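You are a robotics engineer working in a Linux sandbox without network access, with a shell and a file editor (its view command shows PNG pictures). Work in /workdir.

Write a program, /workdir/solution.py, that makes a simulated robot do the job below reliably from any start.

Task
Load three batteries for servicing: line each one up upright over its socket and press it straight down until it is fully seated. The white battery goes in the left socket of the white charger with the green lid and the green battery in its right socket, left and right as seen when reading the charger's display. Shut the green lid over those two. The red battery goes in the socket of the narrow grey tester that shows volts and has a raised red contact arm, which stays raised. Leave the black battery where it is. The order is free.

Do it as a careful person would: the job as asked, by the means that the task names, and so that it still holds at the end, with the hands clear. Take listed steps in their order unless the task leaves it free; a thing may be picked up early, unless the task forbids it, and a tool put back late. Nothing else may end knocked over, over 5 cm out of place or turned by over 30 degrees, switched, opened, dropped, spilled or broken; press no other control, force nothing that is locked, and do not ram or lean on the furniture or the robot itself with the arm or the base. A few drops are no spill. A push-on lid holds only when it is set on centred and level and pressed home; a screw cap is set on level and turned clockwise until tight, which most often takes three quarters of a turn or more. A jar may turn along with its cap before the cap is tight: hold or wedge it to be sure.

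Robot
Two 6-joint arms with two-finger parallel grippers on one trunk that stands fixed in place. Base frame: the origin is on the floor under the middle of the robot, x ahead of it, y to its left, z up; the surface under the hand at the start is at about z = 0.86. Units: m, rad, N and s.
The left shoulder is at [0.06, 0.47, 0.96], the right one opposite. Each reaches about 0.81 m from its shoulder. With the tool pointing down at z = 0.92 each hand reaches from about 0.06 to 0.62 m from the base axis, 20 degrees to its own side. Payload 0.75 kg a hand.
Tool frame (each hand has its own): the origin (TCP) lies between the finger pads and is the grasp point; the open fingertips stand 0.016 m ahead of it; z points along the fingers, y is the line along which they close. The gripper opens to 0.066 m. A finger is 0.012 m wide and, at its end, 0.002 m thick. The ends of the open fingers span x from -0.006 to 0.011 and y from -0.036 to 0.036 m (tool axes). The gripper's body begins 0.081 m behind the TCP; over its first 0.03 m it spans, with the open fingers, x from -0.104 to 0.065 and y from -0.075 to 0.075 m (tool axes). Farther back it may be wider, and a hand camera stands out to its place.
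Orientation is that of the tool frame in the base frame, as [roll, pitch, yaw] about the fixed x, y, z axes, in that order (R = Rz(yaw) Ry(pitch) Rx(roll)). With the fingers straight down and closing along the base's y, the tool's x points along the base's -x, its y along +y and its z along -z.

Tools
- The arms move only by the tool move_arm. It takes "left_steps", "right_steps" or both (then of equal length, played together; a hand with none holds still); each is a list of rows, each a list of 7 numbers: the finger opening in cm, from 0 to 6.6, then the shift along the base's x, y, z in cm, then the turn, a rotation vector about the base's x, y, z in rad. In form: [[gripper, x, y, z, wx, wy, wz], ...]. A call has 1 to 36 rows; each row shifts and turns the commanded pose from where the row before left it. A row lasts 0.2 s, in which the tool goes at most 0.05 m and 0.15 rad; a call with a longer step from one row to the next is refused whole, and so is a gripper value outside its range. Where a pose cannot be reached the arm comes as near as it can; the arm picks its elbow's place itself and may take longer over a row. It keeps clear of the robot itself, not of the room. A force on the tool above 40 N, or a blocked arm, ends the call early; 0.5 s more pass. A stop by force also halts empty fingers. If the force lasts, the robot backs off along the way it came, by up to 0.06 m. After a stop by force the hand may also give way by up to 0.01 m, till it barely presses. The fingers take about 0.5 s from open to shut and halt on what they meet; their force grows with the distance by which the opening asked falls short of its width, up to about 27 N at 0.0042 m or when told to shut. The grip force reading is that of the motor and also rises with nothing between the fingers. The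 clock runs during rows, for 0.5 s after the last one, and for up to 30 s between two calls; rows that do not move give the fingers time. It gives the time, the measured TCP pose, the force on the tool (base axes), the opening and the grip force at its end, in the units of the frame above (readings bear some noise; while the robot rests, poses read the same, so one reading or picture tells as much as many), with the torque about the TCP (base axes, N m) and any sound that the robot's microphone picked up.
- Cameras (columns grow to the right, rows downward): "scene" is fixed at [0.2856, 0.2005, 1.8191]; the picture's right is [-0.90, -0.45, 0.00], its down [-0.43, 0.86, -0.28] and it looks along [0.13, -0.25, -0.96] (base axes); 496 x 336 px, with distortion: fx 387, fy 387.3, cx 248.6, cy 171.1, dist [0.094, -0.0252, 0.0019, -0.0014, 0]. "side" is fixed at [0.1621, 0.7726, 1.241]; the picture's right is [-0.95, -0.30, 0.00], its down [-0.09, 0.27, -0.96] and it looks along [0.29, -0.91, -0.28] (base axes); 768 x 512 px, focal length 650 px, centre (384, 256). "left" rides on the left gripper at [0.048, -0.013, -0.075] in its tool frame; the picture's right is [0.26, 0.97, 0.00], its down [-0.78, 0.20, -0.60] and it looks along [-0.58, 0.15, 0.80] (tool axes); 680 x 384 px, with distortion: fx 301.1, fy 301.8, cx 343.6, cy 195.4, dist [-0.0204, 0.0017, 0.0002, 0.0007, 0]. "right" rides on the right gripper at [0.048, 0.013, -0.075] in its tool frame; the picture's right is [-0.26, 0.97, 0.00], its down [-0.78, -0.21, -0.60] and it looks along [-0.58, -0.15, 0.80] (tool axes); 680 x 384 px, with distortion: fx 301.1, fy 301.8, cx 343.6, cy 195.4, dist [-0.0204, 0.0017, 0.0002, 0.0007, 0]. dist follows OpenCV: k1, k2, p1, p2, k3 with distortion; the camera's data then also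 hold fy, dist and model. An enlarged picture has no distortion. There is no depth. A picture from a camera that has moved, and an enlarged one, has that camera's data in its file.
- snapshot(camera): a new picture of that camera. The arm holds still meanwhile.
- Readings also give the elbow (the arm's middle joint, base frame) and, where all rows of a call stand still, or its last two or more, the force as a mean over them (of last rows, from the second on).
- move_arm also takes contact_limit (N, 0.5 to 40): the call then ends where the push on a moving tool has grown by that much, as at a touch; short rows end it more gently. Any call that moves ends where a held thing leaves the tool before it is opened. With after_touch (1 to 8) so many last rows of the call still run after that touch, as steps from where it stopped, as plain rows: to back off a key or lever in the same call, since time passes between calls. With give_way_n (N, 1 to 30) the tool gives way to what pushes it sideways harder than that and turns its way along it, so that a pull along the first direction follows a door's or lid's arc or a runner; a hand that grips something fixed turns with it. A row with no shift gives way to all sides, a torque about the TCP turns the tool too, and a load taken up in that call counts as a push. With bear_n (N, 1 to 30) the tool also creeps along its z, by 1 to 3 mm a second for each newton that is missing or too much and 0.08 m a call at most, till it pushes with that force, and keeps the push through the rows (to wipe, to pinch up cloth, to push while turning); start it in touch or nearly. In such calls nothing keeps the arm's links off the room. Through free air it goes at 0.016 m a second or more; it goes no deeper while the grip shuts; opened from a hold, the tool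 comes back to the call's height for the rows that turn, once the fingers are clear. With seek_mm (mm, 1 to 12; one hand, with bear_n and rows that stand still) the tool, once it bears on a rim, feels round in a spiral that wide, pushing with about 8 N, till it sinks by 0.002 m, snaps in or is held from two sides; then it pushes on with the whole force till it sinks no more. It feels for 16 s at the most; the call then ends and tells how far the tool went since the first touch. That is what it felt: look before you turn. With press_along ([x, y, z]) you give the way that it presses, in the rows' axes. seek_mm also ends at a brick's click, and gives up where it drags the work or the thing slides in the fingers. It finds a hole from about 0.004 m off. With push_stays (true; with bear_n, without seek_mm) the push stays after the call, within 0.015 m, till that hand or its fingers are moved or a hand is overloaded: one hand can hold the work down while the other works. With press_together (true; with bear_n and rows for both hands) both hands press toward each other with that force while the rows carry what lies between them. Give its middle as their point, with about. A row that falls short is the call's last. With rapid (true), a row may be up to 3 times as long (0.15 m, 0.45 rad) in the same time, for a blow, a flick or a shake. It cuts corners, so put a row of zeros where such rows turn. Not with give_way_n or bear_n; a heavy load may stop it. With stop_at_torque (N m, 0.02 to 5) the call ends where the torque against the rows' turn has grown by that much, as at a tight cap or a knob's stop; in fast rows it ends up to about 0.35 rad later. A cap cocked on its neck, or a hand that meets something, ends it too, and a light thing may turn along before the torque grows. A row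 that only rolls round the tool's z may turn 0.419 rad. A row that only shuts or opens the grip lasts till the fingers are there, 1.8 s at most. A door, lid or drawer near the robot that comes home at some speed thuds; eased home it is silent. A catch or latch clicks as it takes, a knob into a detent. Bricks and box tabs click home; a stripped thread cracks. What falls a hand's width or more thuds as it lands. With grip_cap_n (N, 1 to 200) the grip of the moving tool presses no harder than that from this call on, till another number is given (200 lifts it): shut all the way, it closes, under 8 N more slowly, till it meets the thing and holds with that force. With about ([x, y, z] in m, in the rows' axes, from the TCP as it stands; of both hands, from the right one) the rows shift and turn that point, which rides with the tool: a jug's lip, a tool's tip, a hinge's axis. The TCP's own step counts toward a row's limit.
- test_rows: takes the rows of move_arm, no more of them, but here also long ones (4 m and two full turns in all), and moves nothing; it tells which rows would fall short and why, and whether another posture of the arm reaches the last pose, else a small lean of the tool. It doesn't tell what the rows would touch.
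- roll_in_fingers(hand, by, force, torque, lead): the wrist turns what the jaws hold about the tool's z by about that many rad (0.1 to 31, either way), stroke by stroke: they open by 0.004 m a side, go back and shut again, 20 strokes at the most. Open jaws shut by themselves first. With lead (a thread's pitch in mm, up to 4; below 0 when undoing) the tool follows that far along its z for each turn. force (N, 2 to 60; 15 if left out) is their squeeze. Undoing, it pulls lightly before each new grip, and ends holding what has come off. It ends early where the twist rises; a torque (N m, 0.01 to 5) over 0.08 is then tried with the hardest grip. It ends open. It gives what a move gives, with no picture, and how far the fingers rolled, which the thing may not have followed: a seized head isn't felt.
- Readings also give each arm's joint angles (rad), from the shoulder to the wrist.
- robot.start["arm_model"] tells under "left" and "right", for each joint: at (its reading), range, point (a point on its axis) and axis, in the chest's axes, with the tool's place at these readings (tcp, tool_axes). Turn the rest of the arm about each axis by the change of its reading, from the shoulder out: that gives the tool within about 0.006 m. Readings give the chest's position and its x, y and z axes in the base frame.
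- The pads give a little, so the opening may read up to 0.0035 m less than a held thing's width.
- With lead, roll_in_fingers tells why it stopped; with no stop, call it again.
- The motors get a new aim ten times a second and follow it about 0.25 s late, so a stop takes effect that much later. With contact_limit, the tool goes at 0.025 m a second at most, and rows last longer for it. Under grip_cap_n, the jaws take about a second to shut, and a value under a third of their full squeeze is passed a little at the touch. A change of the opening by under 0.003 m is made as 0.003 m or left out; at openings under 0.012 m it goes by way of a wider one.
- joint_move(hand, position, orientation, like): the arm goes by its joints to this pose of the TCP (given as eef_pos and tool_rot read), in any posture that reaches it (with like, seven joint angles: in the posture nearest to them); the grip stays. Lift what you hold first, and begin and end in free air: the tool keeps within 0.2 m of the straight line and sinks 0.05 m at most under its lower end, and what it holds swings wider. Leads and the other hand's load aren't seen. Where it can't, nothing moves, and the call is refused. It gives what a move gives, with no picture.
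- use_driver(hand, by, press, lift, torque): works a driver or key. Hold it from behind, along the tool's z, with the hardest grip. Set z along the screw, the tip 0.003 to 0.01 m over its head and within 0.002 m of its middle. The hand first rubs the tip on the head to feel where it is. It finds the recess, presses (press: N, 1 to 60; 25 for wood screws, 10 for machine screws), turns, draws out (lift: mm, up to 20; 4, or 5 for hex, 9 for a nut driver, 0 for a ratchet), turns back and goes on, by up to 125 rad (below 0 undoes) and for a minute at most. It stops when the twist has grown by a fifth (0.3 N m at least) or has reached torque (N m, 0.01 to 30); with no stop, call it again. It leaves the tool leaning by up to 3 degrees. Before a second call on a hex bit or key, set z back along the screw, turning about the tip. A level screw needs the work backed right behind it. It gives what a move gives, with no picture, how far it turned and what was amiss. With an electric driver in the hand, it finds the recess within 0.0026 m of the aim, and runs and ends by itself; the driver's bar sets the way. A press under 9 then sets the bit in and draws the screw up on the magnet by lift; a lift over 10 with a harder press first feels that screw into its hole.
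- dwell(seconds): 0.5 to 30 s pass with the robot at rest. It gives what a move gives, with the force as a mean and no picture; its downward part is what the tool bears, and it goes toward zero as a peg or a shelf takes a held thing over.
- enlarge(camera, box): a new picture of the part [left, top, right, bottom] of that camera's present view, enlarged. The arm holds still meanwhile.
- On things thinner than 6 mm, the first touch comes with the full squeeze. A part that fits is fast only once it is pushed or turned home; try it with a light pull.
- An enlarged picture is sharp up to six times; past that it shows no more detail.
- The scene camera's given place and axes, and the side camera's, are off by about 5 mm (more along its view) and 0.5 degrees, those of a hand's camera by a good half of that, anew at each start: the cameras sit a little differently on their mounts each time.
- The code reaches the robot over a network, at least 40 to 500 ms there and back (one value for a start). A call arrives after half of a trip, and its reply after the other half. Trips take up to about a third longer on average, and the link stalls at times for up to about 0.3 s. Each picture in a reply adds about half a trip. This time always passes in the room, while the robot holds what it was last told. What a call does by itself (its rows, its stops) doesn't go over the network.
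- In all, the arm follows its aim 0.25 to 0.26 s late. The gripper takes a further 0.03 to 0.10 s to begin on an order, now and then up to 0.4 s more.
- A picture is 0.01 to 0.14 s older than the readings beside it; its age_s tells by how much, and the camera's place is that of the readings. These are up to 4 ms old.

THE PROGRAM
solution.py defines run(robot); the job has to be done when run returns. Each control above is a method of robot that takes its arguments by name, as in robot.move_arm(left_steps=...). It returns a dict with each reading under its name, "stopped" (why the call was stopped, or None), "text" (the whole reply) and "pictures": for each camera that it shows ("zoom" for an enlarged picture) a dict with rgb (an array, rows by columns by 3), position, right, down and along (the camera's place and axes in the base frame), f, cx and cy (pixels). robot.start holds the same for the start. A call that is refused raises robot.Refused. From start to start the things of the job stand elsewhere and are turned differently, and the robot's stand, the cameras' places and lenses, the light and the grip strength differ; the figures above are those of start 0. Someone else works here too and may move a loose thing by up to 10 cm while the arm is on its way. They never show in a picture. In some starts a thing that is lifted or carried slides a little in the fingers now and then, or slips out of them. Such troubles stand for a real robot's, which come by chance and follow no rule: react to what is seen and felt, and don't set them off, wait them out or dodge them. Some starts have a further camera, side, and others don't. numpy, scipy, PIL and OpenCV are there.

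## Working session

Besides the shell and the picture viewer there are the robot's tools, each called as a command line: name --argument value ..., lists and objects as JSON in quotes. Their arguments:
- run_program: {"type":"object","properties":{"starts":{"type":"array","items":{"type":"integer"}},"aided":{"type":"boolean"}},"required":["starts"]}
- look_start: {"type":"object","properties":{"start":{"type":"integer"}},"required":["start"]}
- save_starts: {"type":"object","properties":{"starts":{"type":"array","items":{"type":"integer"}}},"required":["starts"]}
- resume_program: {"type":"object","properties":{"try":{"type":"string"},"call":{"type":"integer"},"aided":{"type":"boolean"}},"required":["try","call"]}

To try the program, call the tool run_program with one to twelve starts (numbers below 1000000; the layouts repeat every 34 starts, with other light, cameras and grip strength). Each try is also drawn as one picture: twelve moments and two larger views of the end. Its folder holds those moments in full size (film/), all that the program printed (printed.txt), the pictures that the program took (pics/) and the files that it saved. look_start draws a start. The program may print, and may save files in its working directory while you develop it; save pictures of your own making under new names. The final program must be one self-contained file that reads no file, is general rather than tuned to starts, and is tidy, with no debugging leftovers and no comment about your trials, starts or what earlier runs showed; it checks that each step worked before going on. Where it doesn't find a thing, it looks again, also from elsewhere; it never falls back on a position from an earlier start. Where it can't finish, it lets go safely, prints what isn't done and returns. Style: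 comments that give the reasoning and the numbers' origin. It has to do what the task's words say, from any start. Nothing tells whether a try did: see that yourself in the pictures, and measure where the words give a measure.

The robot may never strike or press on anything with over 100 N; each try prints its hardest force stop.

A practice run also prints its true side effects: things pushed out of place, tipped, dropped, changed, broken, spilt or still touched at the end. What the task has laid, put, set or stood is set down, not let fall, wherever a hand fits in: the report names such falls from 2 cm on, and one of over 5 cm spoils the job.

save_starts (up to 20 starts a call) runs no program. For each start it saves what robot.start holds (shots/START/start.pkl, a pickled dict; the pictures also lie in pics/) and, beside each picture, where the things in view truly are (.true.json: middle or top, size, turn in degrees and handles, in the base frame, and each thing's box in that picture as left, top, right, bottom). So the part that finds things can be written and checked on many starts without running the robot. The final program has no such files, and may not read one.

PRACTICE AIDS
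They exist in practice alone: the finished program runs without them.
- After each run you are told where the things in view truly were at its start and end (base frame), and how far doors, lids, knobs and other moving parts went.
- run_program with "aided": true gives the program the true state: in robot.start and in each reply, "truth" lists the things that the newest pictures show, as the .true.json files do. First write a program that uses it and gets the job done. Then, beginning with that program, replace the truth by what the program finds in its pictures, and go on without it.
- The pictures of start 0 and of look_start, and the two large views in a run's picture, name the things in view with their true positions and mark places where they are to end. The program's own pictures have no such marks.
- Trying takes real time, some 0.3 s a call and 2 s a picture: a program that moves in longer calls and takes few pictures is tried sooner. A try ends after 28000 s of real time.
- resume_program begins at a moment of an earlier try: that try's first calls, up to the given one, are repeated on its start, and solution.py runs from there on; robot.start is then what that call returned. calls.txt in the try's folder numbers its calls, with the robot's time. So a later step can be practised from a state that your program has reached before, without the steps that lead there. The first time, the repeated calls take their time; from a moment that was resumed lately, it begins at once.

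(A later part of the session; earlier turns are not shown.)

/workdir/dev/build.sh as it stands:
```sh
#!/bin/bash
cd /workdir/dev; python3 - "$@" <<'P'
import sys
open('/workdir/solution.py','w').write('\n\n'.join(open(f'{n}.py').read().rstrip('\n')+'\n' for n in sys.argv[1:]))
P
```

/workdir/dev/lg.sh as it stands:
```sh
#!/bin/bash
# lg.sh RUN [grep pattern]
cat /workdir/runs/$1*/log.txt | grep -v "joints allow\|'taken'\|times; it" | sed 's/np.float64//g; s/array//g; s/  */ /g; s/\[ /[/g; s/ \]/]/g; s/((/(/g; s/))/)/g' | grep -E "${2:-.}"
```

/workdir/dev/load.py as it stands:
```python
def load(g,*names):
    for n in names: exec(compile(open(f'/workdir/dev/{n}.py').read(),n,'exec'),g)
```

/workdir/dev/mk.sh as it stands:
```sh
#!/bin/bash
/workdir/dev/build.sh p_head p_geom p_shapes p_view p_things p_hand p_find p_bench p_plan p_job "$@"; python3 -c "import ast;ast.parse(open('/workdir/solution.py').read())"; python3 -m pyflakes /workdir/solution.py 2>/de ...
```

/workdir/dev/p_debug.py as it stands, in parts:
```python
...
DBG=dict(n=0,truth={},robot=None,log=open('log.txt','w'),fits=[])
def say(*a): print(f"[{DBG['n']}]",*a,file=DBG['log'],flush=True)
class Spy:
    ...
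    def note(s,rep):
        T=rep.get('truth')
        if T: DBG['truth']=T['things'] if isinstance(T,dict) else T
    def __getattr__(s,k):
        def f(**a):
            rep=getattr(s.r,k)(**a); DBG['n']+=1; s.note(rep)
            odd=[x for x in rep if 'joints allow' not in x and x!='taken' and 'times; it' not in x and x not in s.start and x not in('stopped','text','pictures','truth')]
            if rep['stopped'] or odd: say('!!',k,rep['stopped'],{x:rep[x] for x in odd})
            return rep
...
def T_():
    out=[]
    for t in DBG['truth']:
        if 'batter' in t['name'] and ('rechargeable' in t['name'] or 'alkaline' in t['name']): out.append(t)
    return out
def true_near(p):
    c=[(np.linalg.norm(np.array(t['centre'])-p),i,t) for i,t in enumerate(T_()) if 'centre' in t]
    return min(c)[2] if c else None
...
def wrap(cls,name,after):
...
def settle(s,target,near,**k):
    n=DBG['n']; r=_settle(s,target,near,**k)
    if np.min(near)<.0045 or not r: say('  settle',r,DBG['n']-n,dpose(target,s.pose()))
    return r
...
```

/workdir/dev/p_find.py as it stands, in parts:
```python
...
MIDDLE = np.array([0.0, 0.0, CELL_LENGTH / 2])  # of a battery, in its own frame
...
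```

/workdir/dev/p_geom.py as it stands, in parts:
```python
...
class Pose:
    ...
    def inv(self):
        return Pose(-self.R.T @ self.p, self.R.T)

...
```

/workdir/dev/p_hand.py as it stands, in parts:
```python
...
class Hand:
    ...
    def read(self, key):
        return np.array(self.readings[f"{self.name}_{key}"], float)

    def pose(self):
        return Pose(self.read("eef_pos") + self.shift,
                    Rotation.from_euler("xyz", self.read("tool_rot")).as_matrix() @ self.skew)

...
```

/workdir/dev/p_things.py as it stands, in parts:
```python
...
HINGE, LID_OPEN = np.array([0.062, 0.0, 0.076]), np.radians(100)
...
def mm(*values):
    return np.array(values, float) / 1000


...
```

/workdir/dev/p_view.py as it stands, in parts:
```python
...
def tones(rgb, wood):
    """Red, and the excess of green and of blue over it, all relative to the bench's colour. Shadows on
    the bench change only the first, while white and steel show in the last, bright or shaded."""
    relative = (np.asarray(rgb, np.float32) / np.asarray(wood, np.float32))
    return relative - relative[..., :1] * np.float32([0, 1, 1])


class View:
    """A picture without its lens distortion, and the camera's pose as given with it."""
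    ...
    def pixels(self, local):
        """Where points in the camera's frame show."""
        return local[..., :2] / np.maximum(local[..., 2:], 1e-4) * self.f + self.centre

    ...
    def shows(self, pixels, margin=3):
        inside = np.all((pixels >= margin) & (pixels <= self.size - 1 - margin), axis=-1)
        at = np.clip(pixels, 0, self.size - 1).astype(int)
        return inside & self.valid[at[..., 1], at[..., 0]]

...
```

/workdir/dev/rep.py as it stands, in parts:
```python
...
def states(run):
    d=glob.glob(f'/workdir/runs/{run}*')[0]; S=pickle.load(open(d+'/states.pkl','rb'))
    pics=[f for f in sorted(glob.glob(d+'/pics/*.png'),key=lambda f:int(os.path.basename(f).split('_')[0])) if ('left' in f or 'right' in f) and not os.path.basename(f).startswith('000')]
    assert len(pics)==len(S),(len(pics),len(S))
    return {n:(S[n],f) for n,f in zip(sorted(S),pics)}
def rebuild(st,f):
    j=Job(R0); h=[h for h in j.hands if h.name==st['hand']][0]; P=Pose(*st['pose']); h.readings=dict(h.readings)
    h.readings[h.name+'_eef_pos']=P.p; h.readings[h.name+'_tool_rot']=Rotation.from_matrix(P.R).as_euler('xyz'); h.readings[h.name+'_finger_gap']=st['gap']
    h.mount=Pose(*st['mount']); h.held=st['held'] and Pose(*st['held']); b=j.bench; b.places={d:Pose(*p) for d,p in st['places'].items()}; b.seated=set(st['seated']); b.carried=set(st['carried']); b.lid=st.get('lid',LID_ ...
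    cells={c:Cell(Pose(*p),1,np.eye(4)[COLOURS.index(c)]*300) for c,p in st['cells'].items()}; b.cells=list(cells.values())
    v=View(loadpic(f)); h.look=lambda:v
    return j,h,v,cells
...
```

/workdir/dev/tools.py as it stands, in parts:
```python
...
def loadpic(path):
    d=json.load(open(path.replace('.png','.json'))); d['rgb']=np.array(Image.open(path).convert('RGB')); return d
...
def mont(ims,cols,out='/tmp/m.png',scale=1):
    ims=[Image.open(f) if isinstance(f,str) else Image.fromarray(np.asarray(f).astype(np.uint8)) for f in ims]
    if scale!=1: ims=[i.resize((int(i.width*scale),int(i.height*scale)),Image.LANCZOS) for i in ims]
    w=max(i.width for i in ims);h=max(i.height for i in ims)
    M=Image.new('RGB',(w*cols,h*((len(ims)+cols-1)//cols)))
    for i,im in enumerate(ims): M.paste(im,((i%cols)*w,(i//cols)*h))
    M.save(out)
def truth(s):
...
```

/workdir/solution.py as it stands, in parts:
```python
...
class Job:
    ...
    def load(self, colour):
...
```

View /workdir/runs/012_start2/film.png

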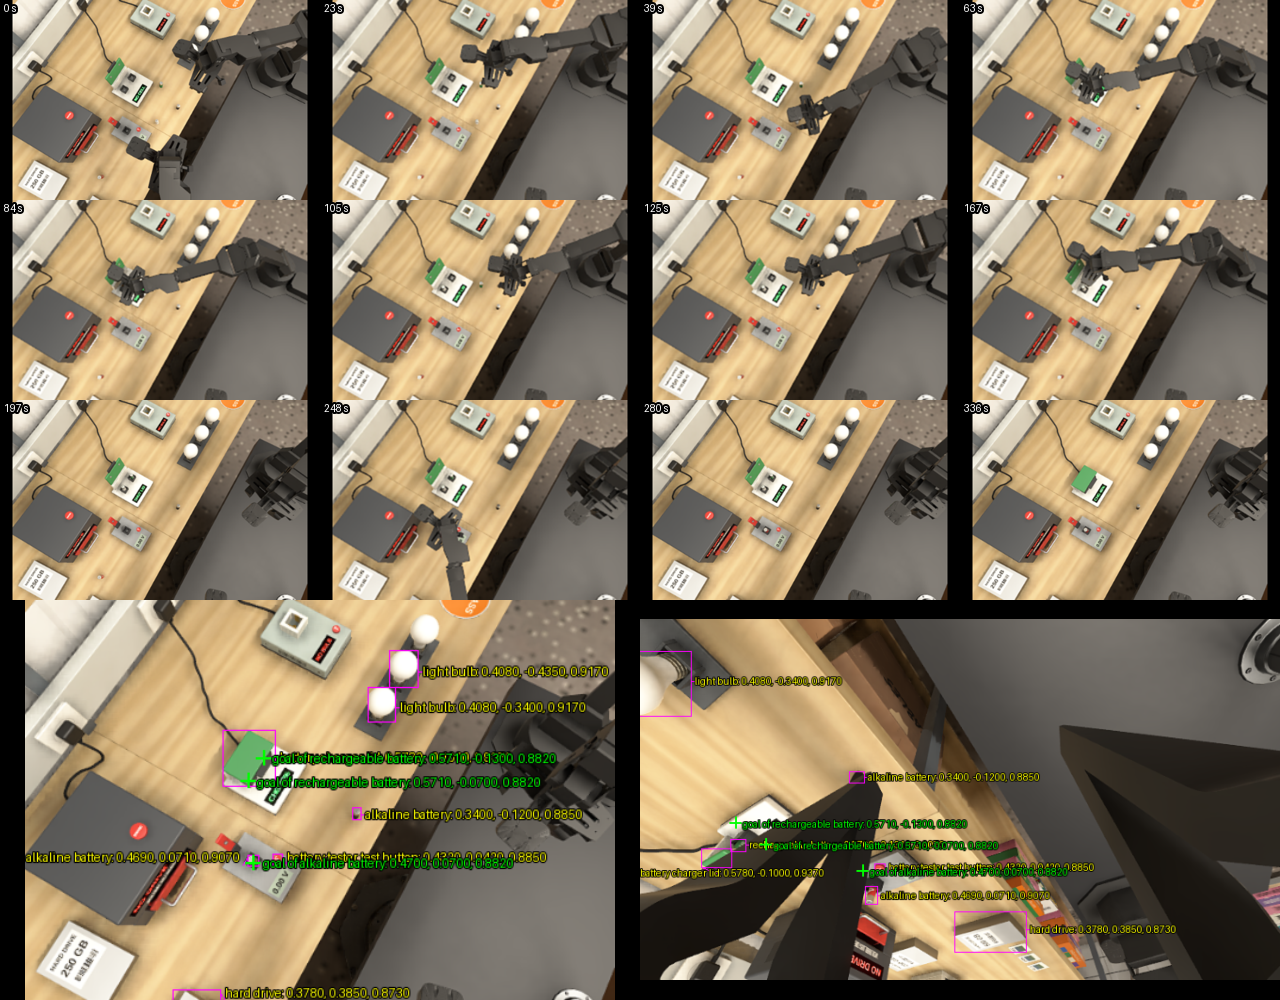

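```bash
cd /workdir; cp solution.py dev/good_012.py; python3 - <<'E'
import pickle
S=pickle.load(open('runs/012_start2/states.pkl','rb')); t=S[max(S)]['truth']
for x in t:
    if 'lid' in x['name'] or 'rechargeable' in x['name']: print(x)
E
sed -n 158,181p runs/012_start2/calls.txt | tr '\n' ';'
```

```text
{'name': 'rechargeable battery', 'centre': [0.571, -0.071, 0.907], 'size': [0.014, 0.013, 0.05], 'yaw': 42.0, 'tilt': 0, 'foot_top_z': [0.882, 0.932]}
{'name': 'rechargeable battery', 'centre': [0.569, -0.131, 0.907], 'size': [0.014, 0.013, 0.05], 'yaw': -86.0, 'tilt': 0, 'foot_top_z': [0.882, 0.932]}
{'name': 'battery charger lid', 'centre': [0.619, -0.1, 0.97], 'handles': [[0.626, -0.1, 1.008]], 'moves': 'turns', 'axis': [0.0, 1.0, 0.0], 'pivot': [0.612, -0.1, 0.936], 'now': 100.8, 'shut_open': [0.0, 105.0]}
{'name': 'battery tester contact lid', 'centre': [0.518, 0.07, 0.97], 'handles': [[0.523, 0.07, 1.001]], 'moves': 'turns', 'axis': [0.0, 1.0, 0.0], 'pivot': [0.512, 0.07, 0.939], 'now': 100.3, 'shut_open': [0.0, 105.0]}
158 280.2 s enlarge;159 284.9 s move_arm;160 286.1 s move_arm;161 286.4 s snapshot;162 291.2 s move_arm;163 292.5 s move_arm;164 292.9 s snapshot;165 299.2 s move_arm;166 301.3 s move_arm;167 303.4 s move_arm;168 305.7 s move_arm;169 307.7 s move_arm;170 309.0 s move_arm;171 311.1 s move_arm;172 313.0 s move_arm;173 314.4 s move_arm;174 316.3 s move_arm;175 317.6 s move_arm;176 320.4 s move_arm;177 322.5 s move_arm;178 324.4 s move_arm;179 328.0 s move_arm;180 328.4 s snapshot;181 336.1 s enlarge;
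```

```bash
cd /workdir/dev; python3 - <<'E'
s=open('p_debug.py').read()
s=s.replace("""        if T: DBG['truth']=T['things'] if isinstance(T,dict) else T
""","""        if T: DBG['truth']=T['things'] if isinstance(T,dict) else T
        for t in DBG['truth']:
            if t['name']=='battery charger lid' and abs(t['now']-DBG.get('lid',100.2))>.25:
                DBG['lid']=t['now']; j=DBG.get('job'); h=j and j.hands[1]
                say('LID',t['now'],j and (j.bench.places['charger'].inv()(h.pose()(mm(2,34,20)))-HINGE)*1000)
""")
s=s.replace("if 'joints allow' not in x and","if 'joints allow' not in x and 'mean force' not in x and")
s=s.replace("if np.min(near)<.0045 or not r:","if not r:")
s=s.replace("""    return out
wrap(Job,'sight'""","""        
    return out
wrap(Job,'sight'""")
s=s.replace("""out+=f" true {(np.array(t['centre'])-w)*1000} { {k:v for k,v in t.items() if 'tilt' in k or 'lean' in k or 'axis' in k} }\"""","""out+=f" err {(B(MIDDLE)-s-np.array(t['centre'])+w)*1000} tilt {t.get('tilt')}\"""")
open('p_debug.py','w').write(s)
E
./mk.sh p_debug
```

```text
(no output)
```

run_program --starts '[0,7,11,28,5,30]' --aided true

```text
start 0: the program ran to its end; ended at 376 s after 186 calls; force stops 0; side effects: none; picture: runs/013_start0/film.png
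truly, at the start (base frame, m): rechargeable battery middle [0.463, 0.021, 0.885], turned -122.0 degrees; battery charger first well top [0.57, 0.03, 0.882], turned -90.0 degrees; rechargeable battery middle [0.478, -0.166, 0.885], turned -158.0 degrees; battery charger second well top [0.57, -0.03, 0.882], turned -90.0 degrees; battery charger lid middle [0.619, 0.0, 0.97], turned to 100.2 degrees (shut 0.0, open 105.0); alkaline battery middle [0.449, 0.305, 0.885], turned 50.0 degrees; battery tester well top [0.47, 0.17, 0.882], turned -90.0 degrees; light bulb middle [0.408, -0.24, 0.917], turned 90.0 degrees; alkaline battery middle [0.34, -0.02, 0.885], turned 90.0 degrees; battery tester test button middle [0.432, 0.142, 0.885], slid to -0.0 (shut 0.0, open 0.003); battery tester contact lid middle [0.518, 0.17, 0.97], turned to 100.1 degrees (shut 0.0, open 105.0); battery tester middle [0.45, 0.17, 0.898], turned -90.0 degrees; light bulb middle [0.408, -0.335, 0.917], turned 90.0 degrees; bulb stand middle [0.408, -0.335, 0.871], turned -90.0 degrees; light bulb middle [0.408, -0.43, 0.917], turned 90.0 degrees; battery charger middle [0.55, 0.0, 0.896], turned -90.0 degrees
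truly, at the end (base frame, m): rechargeable battery middle [0.569, 0.029, 0.907], turned -121.0 degrees; battery charger first well top [0.571, 0.029, 0.882], turned -89.0 degrees; rechargeable battery middle [0.57, -0.031, 0.907], turned -96.0 degrees; battery charger second well top [0.572, -0.031, 0.882], turned -89.0 degrees; battery charger lid middle [0.579, -0.001, 0.937], turned to 0.4 degrees (shut 0.0, open 105.0); alkaline battery middle [0.472, 0.168, 0.907], turned 61.0 degrees; battery tester well top [0.47, 0.17, 0.882], turned -90.0 degrees; light bulb middle [0.408, -0.24, 0.917], turned 90.0 degrees; light bulb middle [0.408, -0.335, 0.917], turned 90.0 degrees; alkaline battery middle [0.34, -0.02, 0.885], turned 90.0 degrees; battery tester test button middle [0.432, 0.142, 0.885], slid to -0.0 (shut 0.0, open 0.003); battery tester middle [0.45, 0.17, 0.898], turned -90.0 degrees; bulb stand middle [0.408, -0.335, 0.871], turned -90.0 degrees; light bulb middle [0.408, -0.43, 0.917], turned 90.0 degrees; battery tester contact lid middle [0.518, 0.17, 0.97], turned to 100.3 degrees (shut 0.0, open 105.0)
truly, parts that move: battery charger lid turns from 0 (shut) to 105 (open) degrees: 100.2 at the start, 0.3 to 100.9 on the way, 0.4 at the end; battery tester test button slides from 0 (shut) to 3 (open) mm: -0 at the start, -0 to -0 on the way, -0 at the end; battery tester contact lid turns from 0 (shut) to 105 (open) degrees: 100.1 at the start, 100.1 to 100.3 on the way, 100.3 at the end; drive eraser start button slides from 0 (shut) to 3 (open) mm: -0 at the start, -0 to -0 on the way, -0 at the end; drive eraser drawer slides from 0 (shut) to 170 (open) mm: 0 at the start, 0 to 0 on the way, 0 at the end; bulb tester test button slides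 from 0 (shut) to 3 (open) mm: -0 at the start, -0 to -0 on the way, -0 at the end
the green battery is not to be seen

start 7: the program ran to its end; ended at 341 s after 194 calls; force stops 0; side effects: none; picture: runs/013_start7/film.png
truly, at the start (base frame, m): rechargeable battery middle [0.439, -0.029, 0.885], turned 90.0 degrees; battery charger first well top [0.57, -0.02, 0.882], turned -90.0 degrees; rechargeable battery middle [0.464, -0.237, 0.885], turned 96.0 degrees; battery charger second well top [0.57, -0.08, 0.882], turned -90.0 degrees; battery charger lid middle [0.619, -0.05, 0.97], turned to 100.2 degrees (shut 0.0, open 105.0); alkaline battery middle [0.432, 0.217, 0.885], turned -142.0 degrees; battery tester well top [0.47, 0.12, 0.882], turned -90.0 degrees; light bulb middle [0.408, -0.29, 0.917], turned 90.0 degrees; alkaline battery middle [0.34, -0.07, 0.885], turned 90.0 degrees; battery tester test button middle [0.432, 0.092, 0.885], slid to -0.0 (shut 0.0, open 0.003); battery tester contact lid middle [0.518, 0.12, 0.97], turned to 100.1 degrees (shut 0.0, open 105.0); battery tester middle [0.45, 0.12, 0.898], turned -90.0 degrees; light bulb middle [0.408, -0.385, 0.917], turned 90.0 degrees; bulb stand middle [0.408, -0.385, 0.871], turned -90.0 degrees; battery charger middle [0.55, -0.05, 0.896], turned -90.0 degrees; light bulb middle [0.408, -0.48, 0.917], turned 90.0 degrees
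truly, at the end (base frame, m): rechargeable battery middle [0.578, -0.019, 0.907], turned 37.0 degrees; battery charger first well top [0.578, -0.02, 0.882], turned -87.0 degrees; rechargeable battery middle [0.579, -0.079, 0.907], turned 179.0 degrees; battery charger lid middle [0.587, -0.049, 0.937], turned to 0.4 degrees (shut 0.0, open 105.0); alkaline battery middle [0.472, 0.12, 0.907], turned -127.0 degrees; battery tester well top [0.47, 0.12, 0.882], turned -90.0 degrees; alkaline battery middle [0.34, -0.07, 0.885], turned 90.0 degrees; light bulb middle [0.408, -0.29, 0.917], turned 90.0 degrees; light bulb middle [0.408, -0.385, 0.917], turned 90.0 degrees; battery tester test button middle [0.432, 0.092, 0.885], slid to -0.0 (shut 0.0, open 0.003); battery tester middle [0.45, 0.12, 0.898], turned -90.0 degrees; hard drive middle [0.378, 0.435, 0.873], turned -90.0 degrees
truly, parts that move: battery charger lid turns from 0 (shut) to 105 (open) degrees: 100.2 at the start, 0.4 to 101.3 on the way, 0.4 at the end; battery tester test button slides from 0 (shut) to 3 (open) mm: -0 at the start, -0 to -0 on the way, -0 at the end; battery tester contact lid turns from 0 (shut) to 105 (open) degrees: 100.1 at the start, 100.1 to 100.3 on the way, 100.3 at the end; bulb tester test button slides from 0 (shut) to 3 (open) mm: -0 at the start, -0 to -0 on the way, -0 at the end; drive eraser start button slides from 0 (shut) to 3 (open) mm: -0 at the start, -0 to -0 on the way, -0 at the end; drive eraser drawer slides from 0 (shut) to 170 (open) mm: 0 at the start, 0 to 0 on the way, 0 at the end

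start 11: the program ran to its end; ended at 352 s after 192 calls; force stops 0; side effects: none; picture: runs/013_start11/film.png
truly, at the start (base frame, m): rechargeable battery middle [0.495, -0.096, 0.885], turned -3.0 degrees; battery charger first well top [0.62, -0.12, 0.882], turned -90.0 degrees; rechargeable battery middle [0.501, -0.314, 0.885], turned 24.0 degrees; battery charger second well top [0.62, -0.18, 0.882], turned -90.0 degrees; battery charger lid middle [0.669, -0.15, 0.97], turned to 100.2 degrees (shut 0.0, open 105.0); alkaline battery middle [0.515, 0.092, 0.885], turned 108.0 degrees; battery tester well top [0.52, 0.02, 0.882], turned -90.0 degrees; alkaline battery middle [0.39, -0.17, 0.885], turned 90.0 degrees; light bulb middle [0.458, -0.39, 0.917], turned 90.0 degrees; battery tester test button middle [0.482, -0.008, 0.885], slid to -0.0 (shut 0.0, open 0.003); battery tester contact lid middle [0.568, 0.02, 0.97], turned to 100.1 degrees (shut 0.0, open 105.0); light bulb middle [0.458, -0.485, 0.917], turned 90.0 degrees; battery tester middle [0.5, 0.02, 0.898], turned -90.0 degrees; bulb stand middle [0.458, -0.485, 0.871], turned -90.0 degrees; battery charger middle [0.6, -0.15, 0.896], turned -90.0 degrees; hard drive middle [0.428, 0.335, 0.873], turned -90.0 degrees
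truly, at the end (base frame, m): rechargeable battery middle [0.62, -0.12, 0.907], turned -22.0 degrees; battery charger first well top [0.62, -0.12, 0.882], turned -90.0 degrees; rechargeable battery middle [0.619, -0.182, 0.907], turned 116.0 degrees; battery charger second well top [0.621, -0.18, 0.882], turned -90.0 degrees; battery charger lid middle [0.628, -0.15, 0.937], turned to 0.4 degrees (shut 0.0, open 105.0); alkaline battery middle [0.52, 0.022, 0.907], turned 155.0 degrees; battery tester well top [0.52, 0.02, 0.882], turned -90.0 degrees; alkaline battery middle [0.39, -0.17, 0.885], turned 90.0 degrees; hard drive middle [0.428, 0.335, 0.873], turned -90.0 degrees; light bulb middle [0.458, -0.39, 0.917], turned 90.0 degrees
truly, parts that move: battery charger lid turns from 0 (shut) to 105 (open) degrees: 100.2 at the start, 0.4 to 101 on the way, 0.4 at the end; battery tester test button slides from 0 (shut) to 3 (open) mm: -0 at the start, -0 to -0 on the way, -0 at the end; battery tester contact lid turns from 0 (shut) to 105 (open) degrees: 100.1 at the start, 100.1 to 100.4 on the way, 100.4 at the end; drive eraser start button slides from 0 (shut) to 3 (open) mm: -0 at the start, -0 to -0 on the way, -0 at the end; drive eraser drawer slides from 0 (shut) to 170 (open) mm: 0 at the start, 0 to 0 on the way, 0 at the end; bulb tester test button slides from 0 (shut) to 3 (open) mm: -0 at the start, -0 to -0 on the way, -0 at the end

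start 28: the program ran to its end; ended at 213 s after 138 calls; force stops 0; side effects: none; picture: runs/013_start28/film.png
truly, at the start (base frame, m): rechargeable battery middle [0.47, -0.037, 0.885], turned -31.0 degrees; battery charger first well top [0.62, -0.07, 0.882], turned -90.0 degrees; rechargeable battery middle [0.485, -0.164, 0.885], turned -31.0 degrees; battery charger second well top [0.62, -0.13, 0.882], turned -90.0 degrees; battery charger lid middle [0.669, -0.1, 0.97], turned to 100.2 degrees (shut 0.0, open 105.0); alkaline battery middle [0.432, 0.291, 0.885], turned -109.0 degrees; battery tester well top [0.52, 0.07, 0.882], turned -90.0 degrees; alkaline battery middle [0.39, -0.12, 0.885], turned 90.0 degrees; battery tester test button middle [0.482, 0.042, 0.885], slid to -0.0 (shut 0.0, open 0.003); battery tester contact lid middle [0.568, 0.07, 0.97], turned to 100.1 degrees (shut 0.0, open 105.0); battery tester middle [0.5, 0.07, 0.898], turned -90.0 degrees; light bulb middle [0.458, -0.34, 0.917], turned 90.0 degrees; hard drive middle [0.428, 0.385, 0.873], turned -90.0 degrees; light bulb middle [0.458, -0.435, 0.917], turned 90.0 degrees; battery charger middle [0.6, -0.1, 0.896], turned -90.0 degrees; drive eraser start button middle [0.703, 0.13, 1.003], slid to -0.0 (shut 0.0, open 0.003)
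truly, at the end (base frame, m): rechargeable battery middle [0.618, -0.072, 0.907], turned -41.0 degrees; battery charger first well top [0.62, -0.07, 0.882], turned -90.0 degrees; rechargeable battery middle [0.485, -0.164, 0.885], turned -31.0 degrees; battery charger second well top [0.62, -0.13, 0.882], turned -90.0 degrees; battery charger lid middle [0.669, -0.1, 0.97], turned to 100.5 degrees (shut 0.0, open 105.0); alkaline battery middle [0.432, 0.291, 0.885], turned -109.0 degrees; battery tester well top [0.52, 0.07, 0.882], turned -90.0 degrees; alkaline battery middle [0.39, -0.12, 0.885], turned 90.0 degrees; light bulb middle [0.458, -0.34, 0.917], turned 90.0 degrees; battery tester test button middle [0.482, 0.042, 0.885], slid to -0.0 (shut 0.0, open 0.003); battery tester middle [0.5, 0.07, 0.898], turned -90.0 degrees; battery charger middle [0.6, -0.1, 0.896], turned -90.0 degrees; bulb stand middle [0.458, -0.435, 0.871], turned -90.0 degrees; battery tester contact lid middle [0.568, 0.07, 0.97], turned to 100.1 degrees (shut 0.0, open 105.0); hard drive middle [0.428, 0.385, 0.873], turned -90.0 degrees
truly, parts that move: battery charger lid turns from 0 (shut) to 105 (open) degrees: 100.2 at the start, 100.2 to 100.5 on the way, 100.5 at the end; battery tester test button slides from 0 (shut) to 3 (open) mm: -0 at the start, -0 to -0 on the way, -0 at the end; battery tester contact lid turns from 0 (shut) to 105 (open) degrees: 100.1 at the start, 100.1 to 100.1 on the way, 100.1 at the end; drive eraser start button slides from 0 (shut) to 3 (open) mm: -0 at the start, -0 to -0 on the way, -0 at the end; drive eraser drawer slides from 0 (shut) to 170 (open) mm: 0 at the start, 0 to 0 on the way, 0 at the end
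the green battery is not where it was
the green battery is not where it was
the green battery is not where it was
the green battery is not where it was
the green battery is not where it was

start 5: the program ran to its end; ended at 367 s after 196 calls; force stops 0; side effects: none; picture: runs/013_start5/film.png
truly, at the start (base frame, m): rechargeable battery middle [0.457, 0.023, 0.885], turned -178.0 degrees; battery charger first well top [0.57, 0.03, 0.882], turned -90.0 degrees; rechargeable battery middle [0.378, -0.053, 0.885], turned 53.0 degrees; battery charger second well top [0.57, -0.03, 0.882], turned -90.0 degrees; battery charger lid middle [0.619, 0.0, 0.97], turned to 100.2 degrees (shut 0.0, open 105.0); alkaline battery middle [0.5, 0.254, 0.885], turned -140.0 degrees; battery tester well top [0.47, 0.17, 0.882], turned -90.0 degrees; alkaline battery middle [0.34, -0.02, 0.885], turned 90.0 degrees; battery tester contact lid middle [0.518, 0.17, 0.97], turned to 100.1 degrees (shut 0.0, open 105.0); battery tester test button middle [0.432, 0.142, 0.885], slid to -0.0 (shut 0.0, open 0.003); light bulb middle [0.408, -0.24, 0.917], turned 90.0 degrees; battery tester middle [0.45, 0.17, 0.898], turned -90.0 degrees; light bulb middle [0.408, -0.335, 0.917], turned 90.0 degrees; drive eraser start button middle [0.653, 0.23, 1.003], slid to -0.0 (shut 0.0, open 0.003); bulb stand middle [0.408, -0.335, 0.871], turned -90.0 degrees; battery charger middle [0.55, 0.0, 0.896], turned -90.0 degrees
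truly, at the end (base frame, m): rechargeable battery middle [0.575, 0.029, 0.907], turned -175.0 degrees; battery charger first well top [0.576, 0.029, 0.882], turned -86.0 degrees; rechargeable battery middle [0.578, -0.032, 0.907], turned 100.0 degrees; battery charger second well top [0.58, -0.031, 0.882], turned -86.0 degrees; battery charger lid middle [0.585, -0.001, 0.937], turned to 0.5 degrees (shut 0.0, open 105.0); alkaline battery middle [0.472, 0.17, 0.907], turned -113.0 degrees; battery tester well top [0.47, 0.17, 0.882], turned -90.0 degrees; light bulb middle [0.408, -0.24, 0.917], turned 90.0 degrees; alkaline battery middle [0.34, -0.02, 0.885], turned 90.0 degrees; light bulb middle [0.408, -0.335, 0.917], turned 90.0 degrees; battery tester test button middle [0.432, 0.142, 0.885], slid to -0.0 (shut 0.0, open 0.003); battery tester middle [0.45, 0.17, 0.898], turned -90.0 degrees; bulb stand middle [0.408, -0.335, 0.871], turned -90.0 degrees; light bulb middle [0.408, -0.43, 0.917], turned 90.0 degrees; battery tester contact lid middle [0.518, 0.17, 0.97], turned to 100.4 degrees (shut 0.0, open 105.0)
truly, parts that move: battery charger lid turns from 0 (shut) to 105 (open) degrees: 100.2 at the start, 0.4 to 102 on the way, 0.5 at the end; battery tester contact lid turns from 0 (shut) to 105 (open) degrees: 100.1 at the start, 100.1 to 100.4 on the way, 100.4 at the end; battery tester test button slides from 0 (shut) to 3 (open) mm: -0 at the start, -0 to -0 on the way, -0 at the end; drive eraser start button slides from 0 (shut) to 3 (open) mm: -0 at the start, -0 to -0 on the way, -0 at the end; drive eraser drawer slides from 0 (shut) to 170 (open) mm: 0 at the start, 0 to 0 on the way, 0 at the end; bulb tester test button slides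 from 0 (shut) to 3 (open) mm: -0 at the start, -0 to -0 on the way, -0 at the end
the green battery is not where it was

start 30: the program ran to its end; ended at 272 s after 165 calls; force stops 0; side effects: none; picture: runs/013_start30/film.png
truly, at the start (base frame, m): rechargeable battery middle [0.465, -0.093, 0.885], turned -167.0 degrees; battery charger first well top [0.57, -0.17, 0.882], turned -90.0 degrees; rechargeable battery middle [0.473, -0.31, 0.885], turned 80.0 degrees; battery charger second well top [0.57, -0.23, 0.882], turned -90.0 degrees; battery charger lid middle [0.619, -0.2, 0.97], turned to 100.2 degrees (shut 0.0, open 105.0); alkaline battery middle [0.422, 0.16, 0.885], turned -64.0 degrees; battery tester well top [0.47, -0.03, 0.882], turned -90.0 degrees; alkaline battery middle [0.34, -0.22, 0.885], turned 90.0 degrees; photo slide middle [0.358, 0.5, 0.861], turned -86.0 degrees; photo slide middle [0.358, 0.43, 0.861], turned -90.0 degrees; light bulb middle [0.408, -0.44, 0.917], turned 90.0 degrees; photo slide middle [0.358, 0.57, 0.861], turned -82.0 degrees; slide scanner scan button middle [0.658, 0.5, 1.033], slid to -0.0 (shut 0.0, open 0.003); hard drive middle [0.378, 0.285, 0.873], turned -90.0 degrees; slide scanner middle [0.678, 0.5, 0.945], turned -90.0 degrees; slide scanner drawer middle [0.638, 0.5, 0.888], slid to 0.0 (shut 0.0, open 0.09)
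truly, at the end (base frame, m): rechargeable battery middle [0.571, -0.171, 0.907], turned 104.0 degrees; battery charger first well top [0.57, -0.17, 0.882], turned -90.0 degrees; rechargeable battery middle [0.571, -0.229, 0.907], turned 77.0 degrees; battery charger second well top [0.571, -0.23, 0.882], turned -90.0 degrees; battery charger lid middle [0.578, -0.2, 0.937], turned to 0.4 degrees (shut 0.0, open 105.0); alkaline battery middle [0.471, -0.029, 0.907], turned -95.0 degrees; battery tester well top [0.47, -0.03, 0.882], turned -90.0 degrees; alkaline battery middle [0.34, -0.22, 0.885], turned 90.0 degrees; hard drive middle [0.378, 0.285, 0.873], turned -90.0 degrees; light bulb middle [0.408, -0.44, 0.917], turned 90.0 degrees; battery tester test button middle [0.432, -0.058, 0.885], slid to -0.0 (shut 0.0, open 0.003); photo slide middle [0.358, 0.43, 0.861], turned -90.0 degrees
truly, parts that move: battery charger lid turns from 0 (shut) to 105 (open) degrees: 100.2 at the start, 0.3 to 100.6 on the way, 0.4 at the end; slide scanner scan button slides from 0 (shut) to 3 (open) mm: -0 at the start, -0 to -0 on the way, -0 at the end; slide scanner drawer slides from 0 (shut) to 90 (open) mm: 0 at the start, 0 to 0 on the way, 0 at the end; battery tester test button slides from 0 (shut) to 3 (open) mm: -0 at the start, -0 to -0 on the way, -0 at the end; battery tester contact lid turns from 0 (shut) to 105 (open) degrees: 100.1 at the start, 100.1 to 100.4 on the way, 100.4 at the end; drive eraser start button slides from 0 (shut) to 3 (open) mm: -0 at the start, -0 to -0 on the way, -0 at the end; drive eraser drawer slides from 0 (shut) to 170 (open) mm: 0 at the start, 0 to 0 on the way, 0 at the end; bulb tester test button slides from 0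 (shut) to 3 (open) mm: -0 at the start, -0 to -0 on the way, -0 at the end
```

```bash
cd /workdir; for r in runs/013_*; do echo == $r; dev/lg.sh ${r#runs/} 'SETBACK|!!|settle|plan|end' | cut -c1-200; done
```

```text
== runs/013_start0
[13] plan white left lean 40 heading -7
[79] plan green right lean 45 heading -53
[123] plan red left lean 15 heading -11
[177] settle False 3 d=[-1.7 0.2 8.5] r=[0.2 -0.6 0.1]
[178] !! move_arm None {'heard': 'thud'}
[180] settle False 3 d=[-0.1 -1.5 -5.6] r=[-0.3 0.3 -0.4]
[186] end
== runs/013_start11
[6] plan white right lean 40 heading 22
[54] plan green right lean 30 heading -79
[120] plan red left lean 30 heading -68
[186] !! move_arm None {'heard': 'thud'}
[192] end
== runs/013_start28
[13] plan white right lean 45 heading 17
[67] plan green right lean 35 heading 27
[70] sight_battery SETBACK the green battery is not where it was 0.90/55
[84] plan green right lean 35 heading 27
[87] sight_battery SETBACK the green battery is not where it was 0.92/55
[101] plan green right lean 35 heading 27
[104] sight_battery SETBACK the green battery is not where it was 0.92/55
[118] plan green right lean 35 heading 27
[121] sight_battery SETBACK the green battery is not where it was 0.90/55
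[135] plan green right lean 35 heading 27
[138] sight_battery SETBACK the green battery is not where it was 0.90/55
[138] end
== runs/013_start30
[6] plan white right lean 20 heading 93
[51] plan green right lean 15 heading -9
[72] settle False 6 d=[-0. -0.6 -3.4] r=[-0.1 0.3 -0.1]
[98] plan red left lean 35 heading 10
[159] !! move_arm None {'heard': 'thud'}
[165] end
== runs/013_start5
[6] plan white left lean 40 heading -18
[34] settle False 6 d=[-1.2 -1.1 -3.7] r=[0.2 0.3 0.1]
[67] plan green right lean 45 heading -27
[76] sight_battery SETBACK the green battery is not where it was 0.40/114
[82] plan green right lean 40 heading -27
[131] plan red left lean 15 heading -36
[190] !! move_arm None {'heard': 'thud'}
[196] end
== runs/013_start7
[8] plan white right lean 45 heading 69
[24] settle False 6 d=[-1.5 1.2 -1.4] r=[0.1 0.4 0.1]
[68] plan green right lean 45 heading -71
[92] settle False 6 d=[0.7 -0.8 -3.3] r=[-0.2 0.1 -0.4]
[122] plan red left lean 15 heading -25
[133] settle False 6 d=[-1.3 0.1 -3.7] r=[0.1 0.4 -0.1]
[186] !! move_arm None {'heard': 'thud'}
[194] end
```

```bash
cd /workdir; for s in 5 7; do echo == $s; dev/lg.sh 013_start$s 'survey|lowered|LID' | sed "s/, 'tester.*//" | cut -c1-520; done; dev/lg.sh 013_start0 'survey' | cut -c1-330;  dev/lg.sh 013_start28 'survey' | head -3| cut -c1-330
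python3 - <<'E'
exec(open('/workdir/dev/rep.py').read())
PAL=np.array([[255,255,255],[0,200,0],[255,0,0],[0,0,0],[150,110,60]],np.uint8)
S=states('013_start28'); j,h,v,c=rebuild(*S[70]); print(v.wood)
z=View(loadpic(sorted(glob.glob('runs/013_start28/pics/*zoom.png'))[0])); print(z.wood)
S=states('013_start5'); j,h,v2,c=rebuild(*S[76]); print(v2.wood)
mont([v.rgb,PAL[v.labels],z.rgb,PAL[z.labels],v2.rgb,PAL[v2.labels]],2,scale=.8)
E
```

```text
== 5
[6] survey {'charger': ([547., 5.]), (-0.1)
[58] LID 100.5 [-533.2 -200.9 168.]
[60] lowered to -0.3 (-1.0,-2.1,22.7|-1) (-0.8,-1.2,22.4|-5) (0.0,-0.0,21.4|1) (-0.2,0.3,19.4|2) (0.4,1.5,20.0|-6) (-0.1,0.5,20.5|-2) (0.6,0.8,21.5|-5) (0.7,0.8,21.8|2) (0.4,0.2,25.1|-4) (0.4,-0.4,24.4|4) (-0.4,0.9,21.3|-4) (-0.6,0.2,18.5|0) (-0.2,-0.9,19.0|5) (-0.9,-0.8,14.3|5) (-0.6,-1.3,14.0|6) (-0.3,-1.2,10.7|6) (-0.4,-1.3,7.0|4) (-0.9,-1.0,3.7|5) (-1.0,-0.7,0.4|5) (-0.2,-1.4,0.2|8) (0.2,-1.8,0.2|7) (1.4,-2.3,-0.1|8) (1.5,-2.4,0.0|9) (2.2,-2.4,-0.3|13) (2.7,-2.5,-0.3|14) (0.2,-0.8,0.0|-0)
[62] LID 101.4 [-533.2 -201. 168.]
[67] survey {'charger': ([546.9, 5.1]), (-0.0)
[82] survey {'charger': ([546.9, 5.1]), (-0.0)
[120] LID 101.7 [-41.4 8.6 -22.3]
[124] LID 102.0 [-39.6 9.5 -22.3]
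[124] lowered to -0.8 (-0.2,-0.4,26.1|-4) (0.9,0.7,24.8|6) (0.9,-1.1,20.1|4) (0.8,-1.0,19.1|6) (-0.0,0.7,12.3|5) (-0.5,1.0,9.7|6) (-1.0,0.5,4.8|6) (-0.8,0.8,4.3|5) (-1.0,0.3,-0.7|6) (-0.9,0.4,-0.7|4) (-0.0,1.5,-0.3|8) (0.3,1.7,-0.2|7) (1.4,2.5,-0.5|11) (1.9,2.8,-0.6|12) (2.0,2.9,-0.5|13) (2.2,2.9,-0.4|12) (3.0,3.2,-0.8|16) (-0.3,0.3,0.9|-3)
[131] survey {'charger': ([547. , 5.1]), (-0.0)
[170] lowered to -0.2 (0.3,-0.4,28.1|1) (1.4,-1.0,27.4|6) (0.5,1.1,23.7|2) (0.6,1.0,21.3|5) (0.6,1.2,18.0|4) (0.1,1.1,14.7|6) (0.4,0.8,12.4|6) (0.7,0.4,9.7|6) (-0.4,0.6,6.4|5) (0.0,0.4,4.0|6) (0.4,-0.1,0.2|9) (1.1,-0.3,0.1|11) (2.1,-0.6,-0.1|15) (2.6,-0.9,-0.2|18) (1.8,-0.5,-0.1|2)
[176] survey {'charger': ([547. , 5.1]), (-0.0)
[182] LID 84.4 [-7.2 9.1 35.7]
[183] LID 59.5 [-26.7 10.2 7.8]
[184] LID 44.1 [-29.3 15. 36.4]
[185] LID 26.9 [-52.9 4.5 38.4]
[186] LID 28.5 [-67.8 -7.8 23.]
[187] LID 22.5 [-65.8 -9.9 23.6]
[188] LID 21.4 [-67.1 -9. 17.1]
[189] LID 11.4 [-67.3 -9.7 15.6]
[190] LID 0.4 [-67.6 -11.5 3.9]
[196] survey {'charger': ([554.9, 2.4]), (4.3)
== 7
[8] survey {'charger': ([549.4, -54.6]), (0.6)
[56] LID 100.5 [-38.8 67.3 -18.3]
[59] lowered to -0.2 (0.7,-1.0,30.0|-1) (1.2,-0.9,28.9|5) (0.2,0.0,24.4|5) (-0.5,0.2,20.6|5) (0.2,-0.2,20.9|4) (-0.5,-0.9,12.4|-2) (0.0,-0.3,11.9|5) (0.1,-0.2,10.1|6) (-0.2,0.4,7.7|4) (0.3,1.2,6.7|6) (0.5,1.3,3.2|5) (0.5,1.7,0.3|6) (1.1,2.5,0.1|9) (1.4,2.7,0.0|11) (1.4,2.8,-0.1|12) (1.6,2.9,-0.1|13) (1.6,2.9,-0.2|14) (1.6,3.0,-0.1|14) (2.0,3.1,-0.2|18) (0.2,1.7,0.2|2)
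[61] LID 100.8 [-40.5 65.2 -19.]
[68] survey {'charger': ([549.4, -54.6]), (0.7)
[111] LID 101.1 [-37.6 5.3 -18.2]
[114] lowered to -0.1 (0.6,-1.0,28.7|-0) (1.4,-0.1,27.0|6) (1.5,-0.8,25.5|6) (-0.2,0.6,22.9|5) (-0.6,0.8,20.3|6) (-1.4,0.1,14.1|-0) (-1.4,0.2,12.7|2) (-0.9,0.5,11.5|4) (-1.2,0.2,7.5|4) (-0.9,0.3,4.0|5) (-0.8,0.9,2.1|5) (-0.8,0.3,0.4|5) (-0.4,0.8,-0.1|8) (0.1,1.0,-0.2|10) (0.7,1.1,0.3|10) (1.2,1.7,-0.1|13) (2.2,2.3,-0.1|15) (0.4,1.3,0.2|1)
[122] survey {'charger': ([549.3, -54.6]), (0.6)
[164] lowered to 0.1 (0.9,0.4,29.6|2) (2.0,-0.9,27.0|7) (-0.1,-0.4,21.5|5) (-0.6,-0.0,19.5|7) (-0.4,-0.4,19.0|6) (-1.1,0.1,16.5|6) (-0.2,0.4,14.3|6) (-0.2,0.4,11.4|7) (-0.0,0.4,8.7|7) (-0.2,0.3,5.8|6) (0.4,-0.0,2.6|7) (0.4,-0.0,0.5|7) (1.3,-0.3,0.4|11) (2.1,-1.1,0.1|16) (1.9,-1.1,0.2|7)
[171] survey {'charger': ([549.3, -54.6]), (0.6)
[178] LID 90.5 [-6.1 7.1 35.3]
[179] LID 84.4 [-26.6 13.3 12.3]
[180] LID 43.8 [-30.5 13.6 36.7]
[181] LID 29.0 [-54.6 5.6 38.8]
[182] LID 31.6 [-66.9 -6.7 24.4]
[183] LID 21.8 [-64.4 -9.5 25.1]
[184] LID 20.4 [-67.7 -10.3 14.4]
[185] LID 11.0 [-67.7 -9.9 13.3]
[186] LID 0.4 [-68. -10.3 3.5]
[187] LID 1.0 [-64.3 -9.5 -7.3]
[188] LID 0.4 [-66.5 -9.9 -15.7]
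[194] survey {'charger': ([558.4, -54.9]), (2.9)
[13] survey {'charger': ([553.8, 11.4]), (0.1), 'tester': ([453.3, 182.2]), (0.2)} lid 100 {'white': ([466.3, 32.8]), 0.7, ''), 'green': ([680.4, -41.8]), 0.0, 'LYING'), 'red': ([452.2, 318.3]), 0.75, ''), 'black': ([342.9, -8.6]), 0.65, '')} 4
[71] survey {'charger': ([553.8, 11.3]), (0.2), 'tester': ([453.1, 182.4]), (0.1)} lid 100 {'red': ([452.2, 318.3]), 0.78, ''), 'black': ([342.9, -8.7]), 0.7, '')} 2
[79] survey {'charger': ([553.8, 11.4]), (0.2), 'tester': ([453.1, 182.3]), (0.2)} lid 100 {'green': ([481.4, -154.4]), 0.44, ''), 'red': ([452.2, 318.3]), 0.85, ''), 'black': ([342.9, -8.7]), 0.73, '')} 4
[123] survey {'charger': ([553.9, 11.2]), (0.3), 'tester': ([453.1, 182.4]), (0.1)} lid 100 {'red': ([452.2, 318.3]), 0.78, ''), 'black': ([342.9, -8.7]), 0.73, '')} 2
[164] survey {'charger': ([553.9, 11.2]), (0.3), 'tester': ([453.3, 182.3]), (0.2)} lid 100 {'black': ([342.9, -8.7]), 0.71, '')} 1
[186] survey {'charger': ([554.8, 10.4]), (1.0), 'tester': ([453.4, 182.2]), (0.3)} lid 5 {'black': ([342.9, -8.7]), 0.72, '')} 1
[13] survey {'charger': ([596.1, -94.2]), (-0.2), 'tester': ([496.4, 75.4]), (0.1)} lid 100 {'white': ([466.1, -31.7]), 0.5, ''), 'green': ([386.7, -114.5]), 0.03, ''), 'red': ([427.5, 297.3]), 0.92, ''), 'black': ([481.4, -158.1]), 0.52, '')} 4
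[67] survey {'charger': ([596.1, -94.1]), (-0.2), 'tester': ([496.4, 75.5]), (0.2)} lid 100 {'green': ([386.7, -114.4]), 0.01, ''), 'red': ([427.6, 297.]), 0.92, ''), 'black': ([481.4, -158.1]), 0.58, '')} 3
[84] survey {'charger': ([596.1, -94.1]), (-0.2), 'tester': ([496.3, 75.5]), (0.2)} lid 100 {'green': ([386.7, -114.4]), 0.0, ''), 'red': ([427.6, 296.9]), 0.92, ''), 'black': ([481.3, -158.2]), 0.59, '')} 3
[184.6688 160.8046 114.3159]
[191. 162. 116.]
[139.332  113.4912  86.4683]
```

View /tmp/m.png

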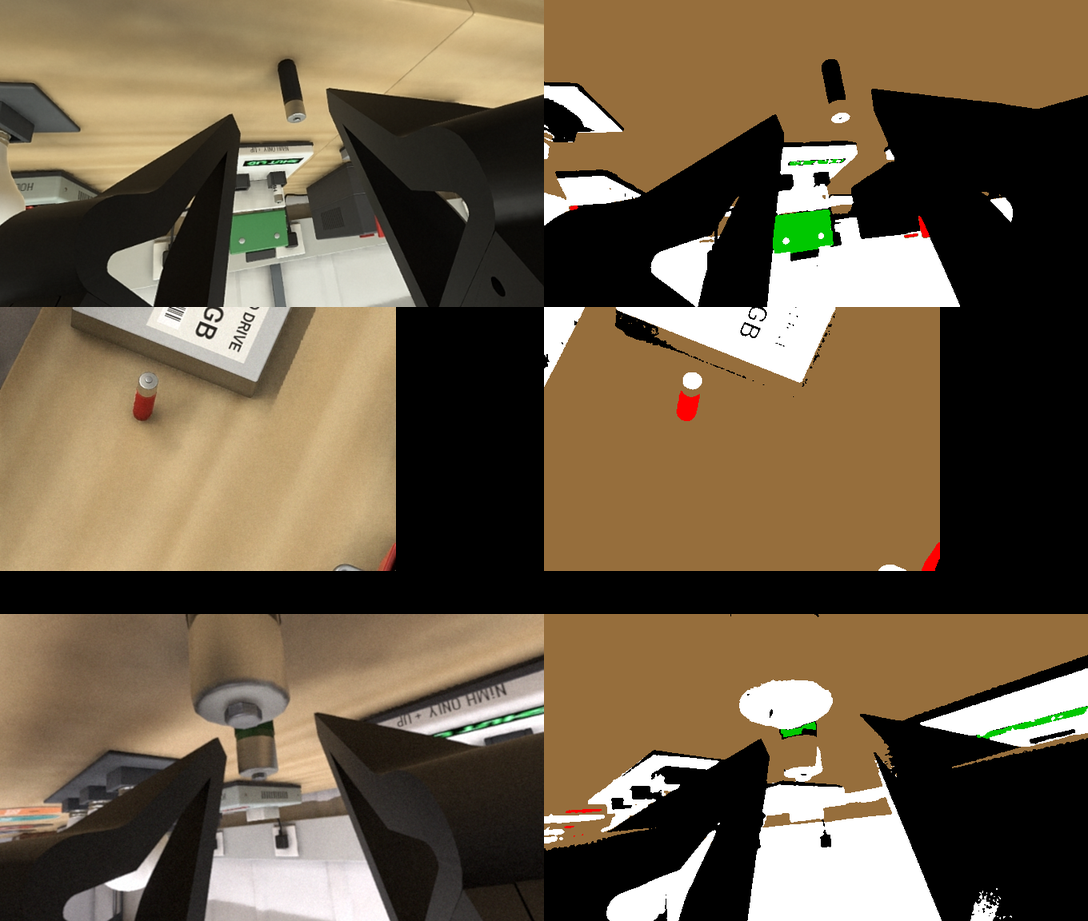

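```bash
cd /workdir; python3 - <<'E'
exec(open('/workdir/dev/rep.py').read())
PAL=np.array([[255,255,255],[0,200,0],[255,0,0],[0,0,0],[150,110,60]],np.uint8)
ims=[]; labs=[]
for run,s in(('013_start28',28),('013_start0',0),('013_start5',5),('013_start7',7),('013_start30',30),('013_start11',11)):
    T=truth(s); S=states(run); st=S[min(S)][0]; off=st['places']['charger'][0]-T['charger']
    zs=[View(loadpic(f)) for f in sorted(glob.glob(f'runs/{run}/pics/*zoom.png'))[:8]]
    for col in('green','black'):
        p=T[col]+off+MIDDLE
        for z in zs:
            u=z.pixels(z.given.inv()(p))
            if z.shows(u,42):
                x,y=u.astype(int); up=lambda a:cv2.resize(a[y-40:y+40,x-40:x+40].astype(np.uint8),None,fx=2.6,fy=2.6,interpolation=cv2.INTER_NEAREST)
                ims.append(up(z.rgb)); labs.append(up(PAL[z.labels]))
                m=(z.labels[y-25:y+25,x-25:x+25]%2==1); t=z.tones[y-25:y+25,x-25:x+25][m]
                if len(t): print(s,col,len(t),np.percentile(t[:,0],[10,50,90]),np.percentile(t[:,1]/t[:,0],[10,50,90]),np.percentile((t[:,1]-t[:,2])/t[:,0],[10,50,90]))
                break
        else: print(s,col,'not in any zoom'); ims.append(np.zeros((208,208,3))); labs.append(ims[-1])
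mont(ims[:6]+labs[:6]+ims[6:]+labs[6:],6)
E
```

```text
28 green 66 [0.3301 0.3636 0.3876] [0.2719 0.3738 0.4699] [0.2081 0.2813 0.3638]
28 black 122 [0.2447 0.2819 0.3452] [-0.1113 -0.0565  0.0096] [-0.0241  0.0761  0.2054]
0 green 239 [0.2615 0.2949 0.3846] [0.4028 0.6575 1.0781] [0.2311 0.4689 0.6439]
0 black 238 [0.1974 0.227  0.3355] [-0.1599 -0.0701  0.0423] [-0.1034  0.0357  0.2568]
5 green 498 [0.2086 0.2299 0.3048] [0.489  0.8742 1.0338] [0.337  0.4782 0.5544]
5 black 461 [0.1765 0.2032 0.3048] [-0.0808 -0.0017  0.0359] [-0.143  -0.066   0.1094]
7 green 234 [0.2581 0.293  0.371 ] [0.3496 0.668  0.763 ] [0.306  0.4481 0.5247]
7 black 244 [0.1908 0.2659 0.4029] [-0.1484 -0.0632  0.0093] [-0.0274  0.0804  0.2364]
30 green 473 [0.2109 0.2449 0.2993] [0.603  1.1288 1.2933] [0.4653 0.5906 0.6713]
30 black 442 [0.1504 0.1729 0.2782] [-0.1268 -0.0107  0.0442] [-0.1571 -0.0428  0.229 ]
11 green 301 [0.2629 0.2914 0.3429] [0.3485 0.5691 0.6389] [0.3025 0.3995 0.4687]
11 black 281 [0.1512 0.2384 0.343 ] [-0.2833 -0.0951 -0.0278] [-0.0088  0.1357  0.4619]
```

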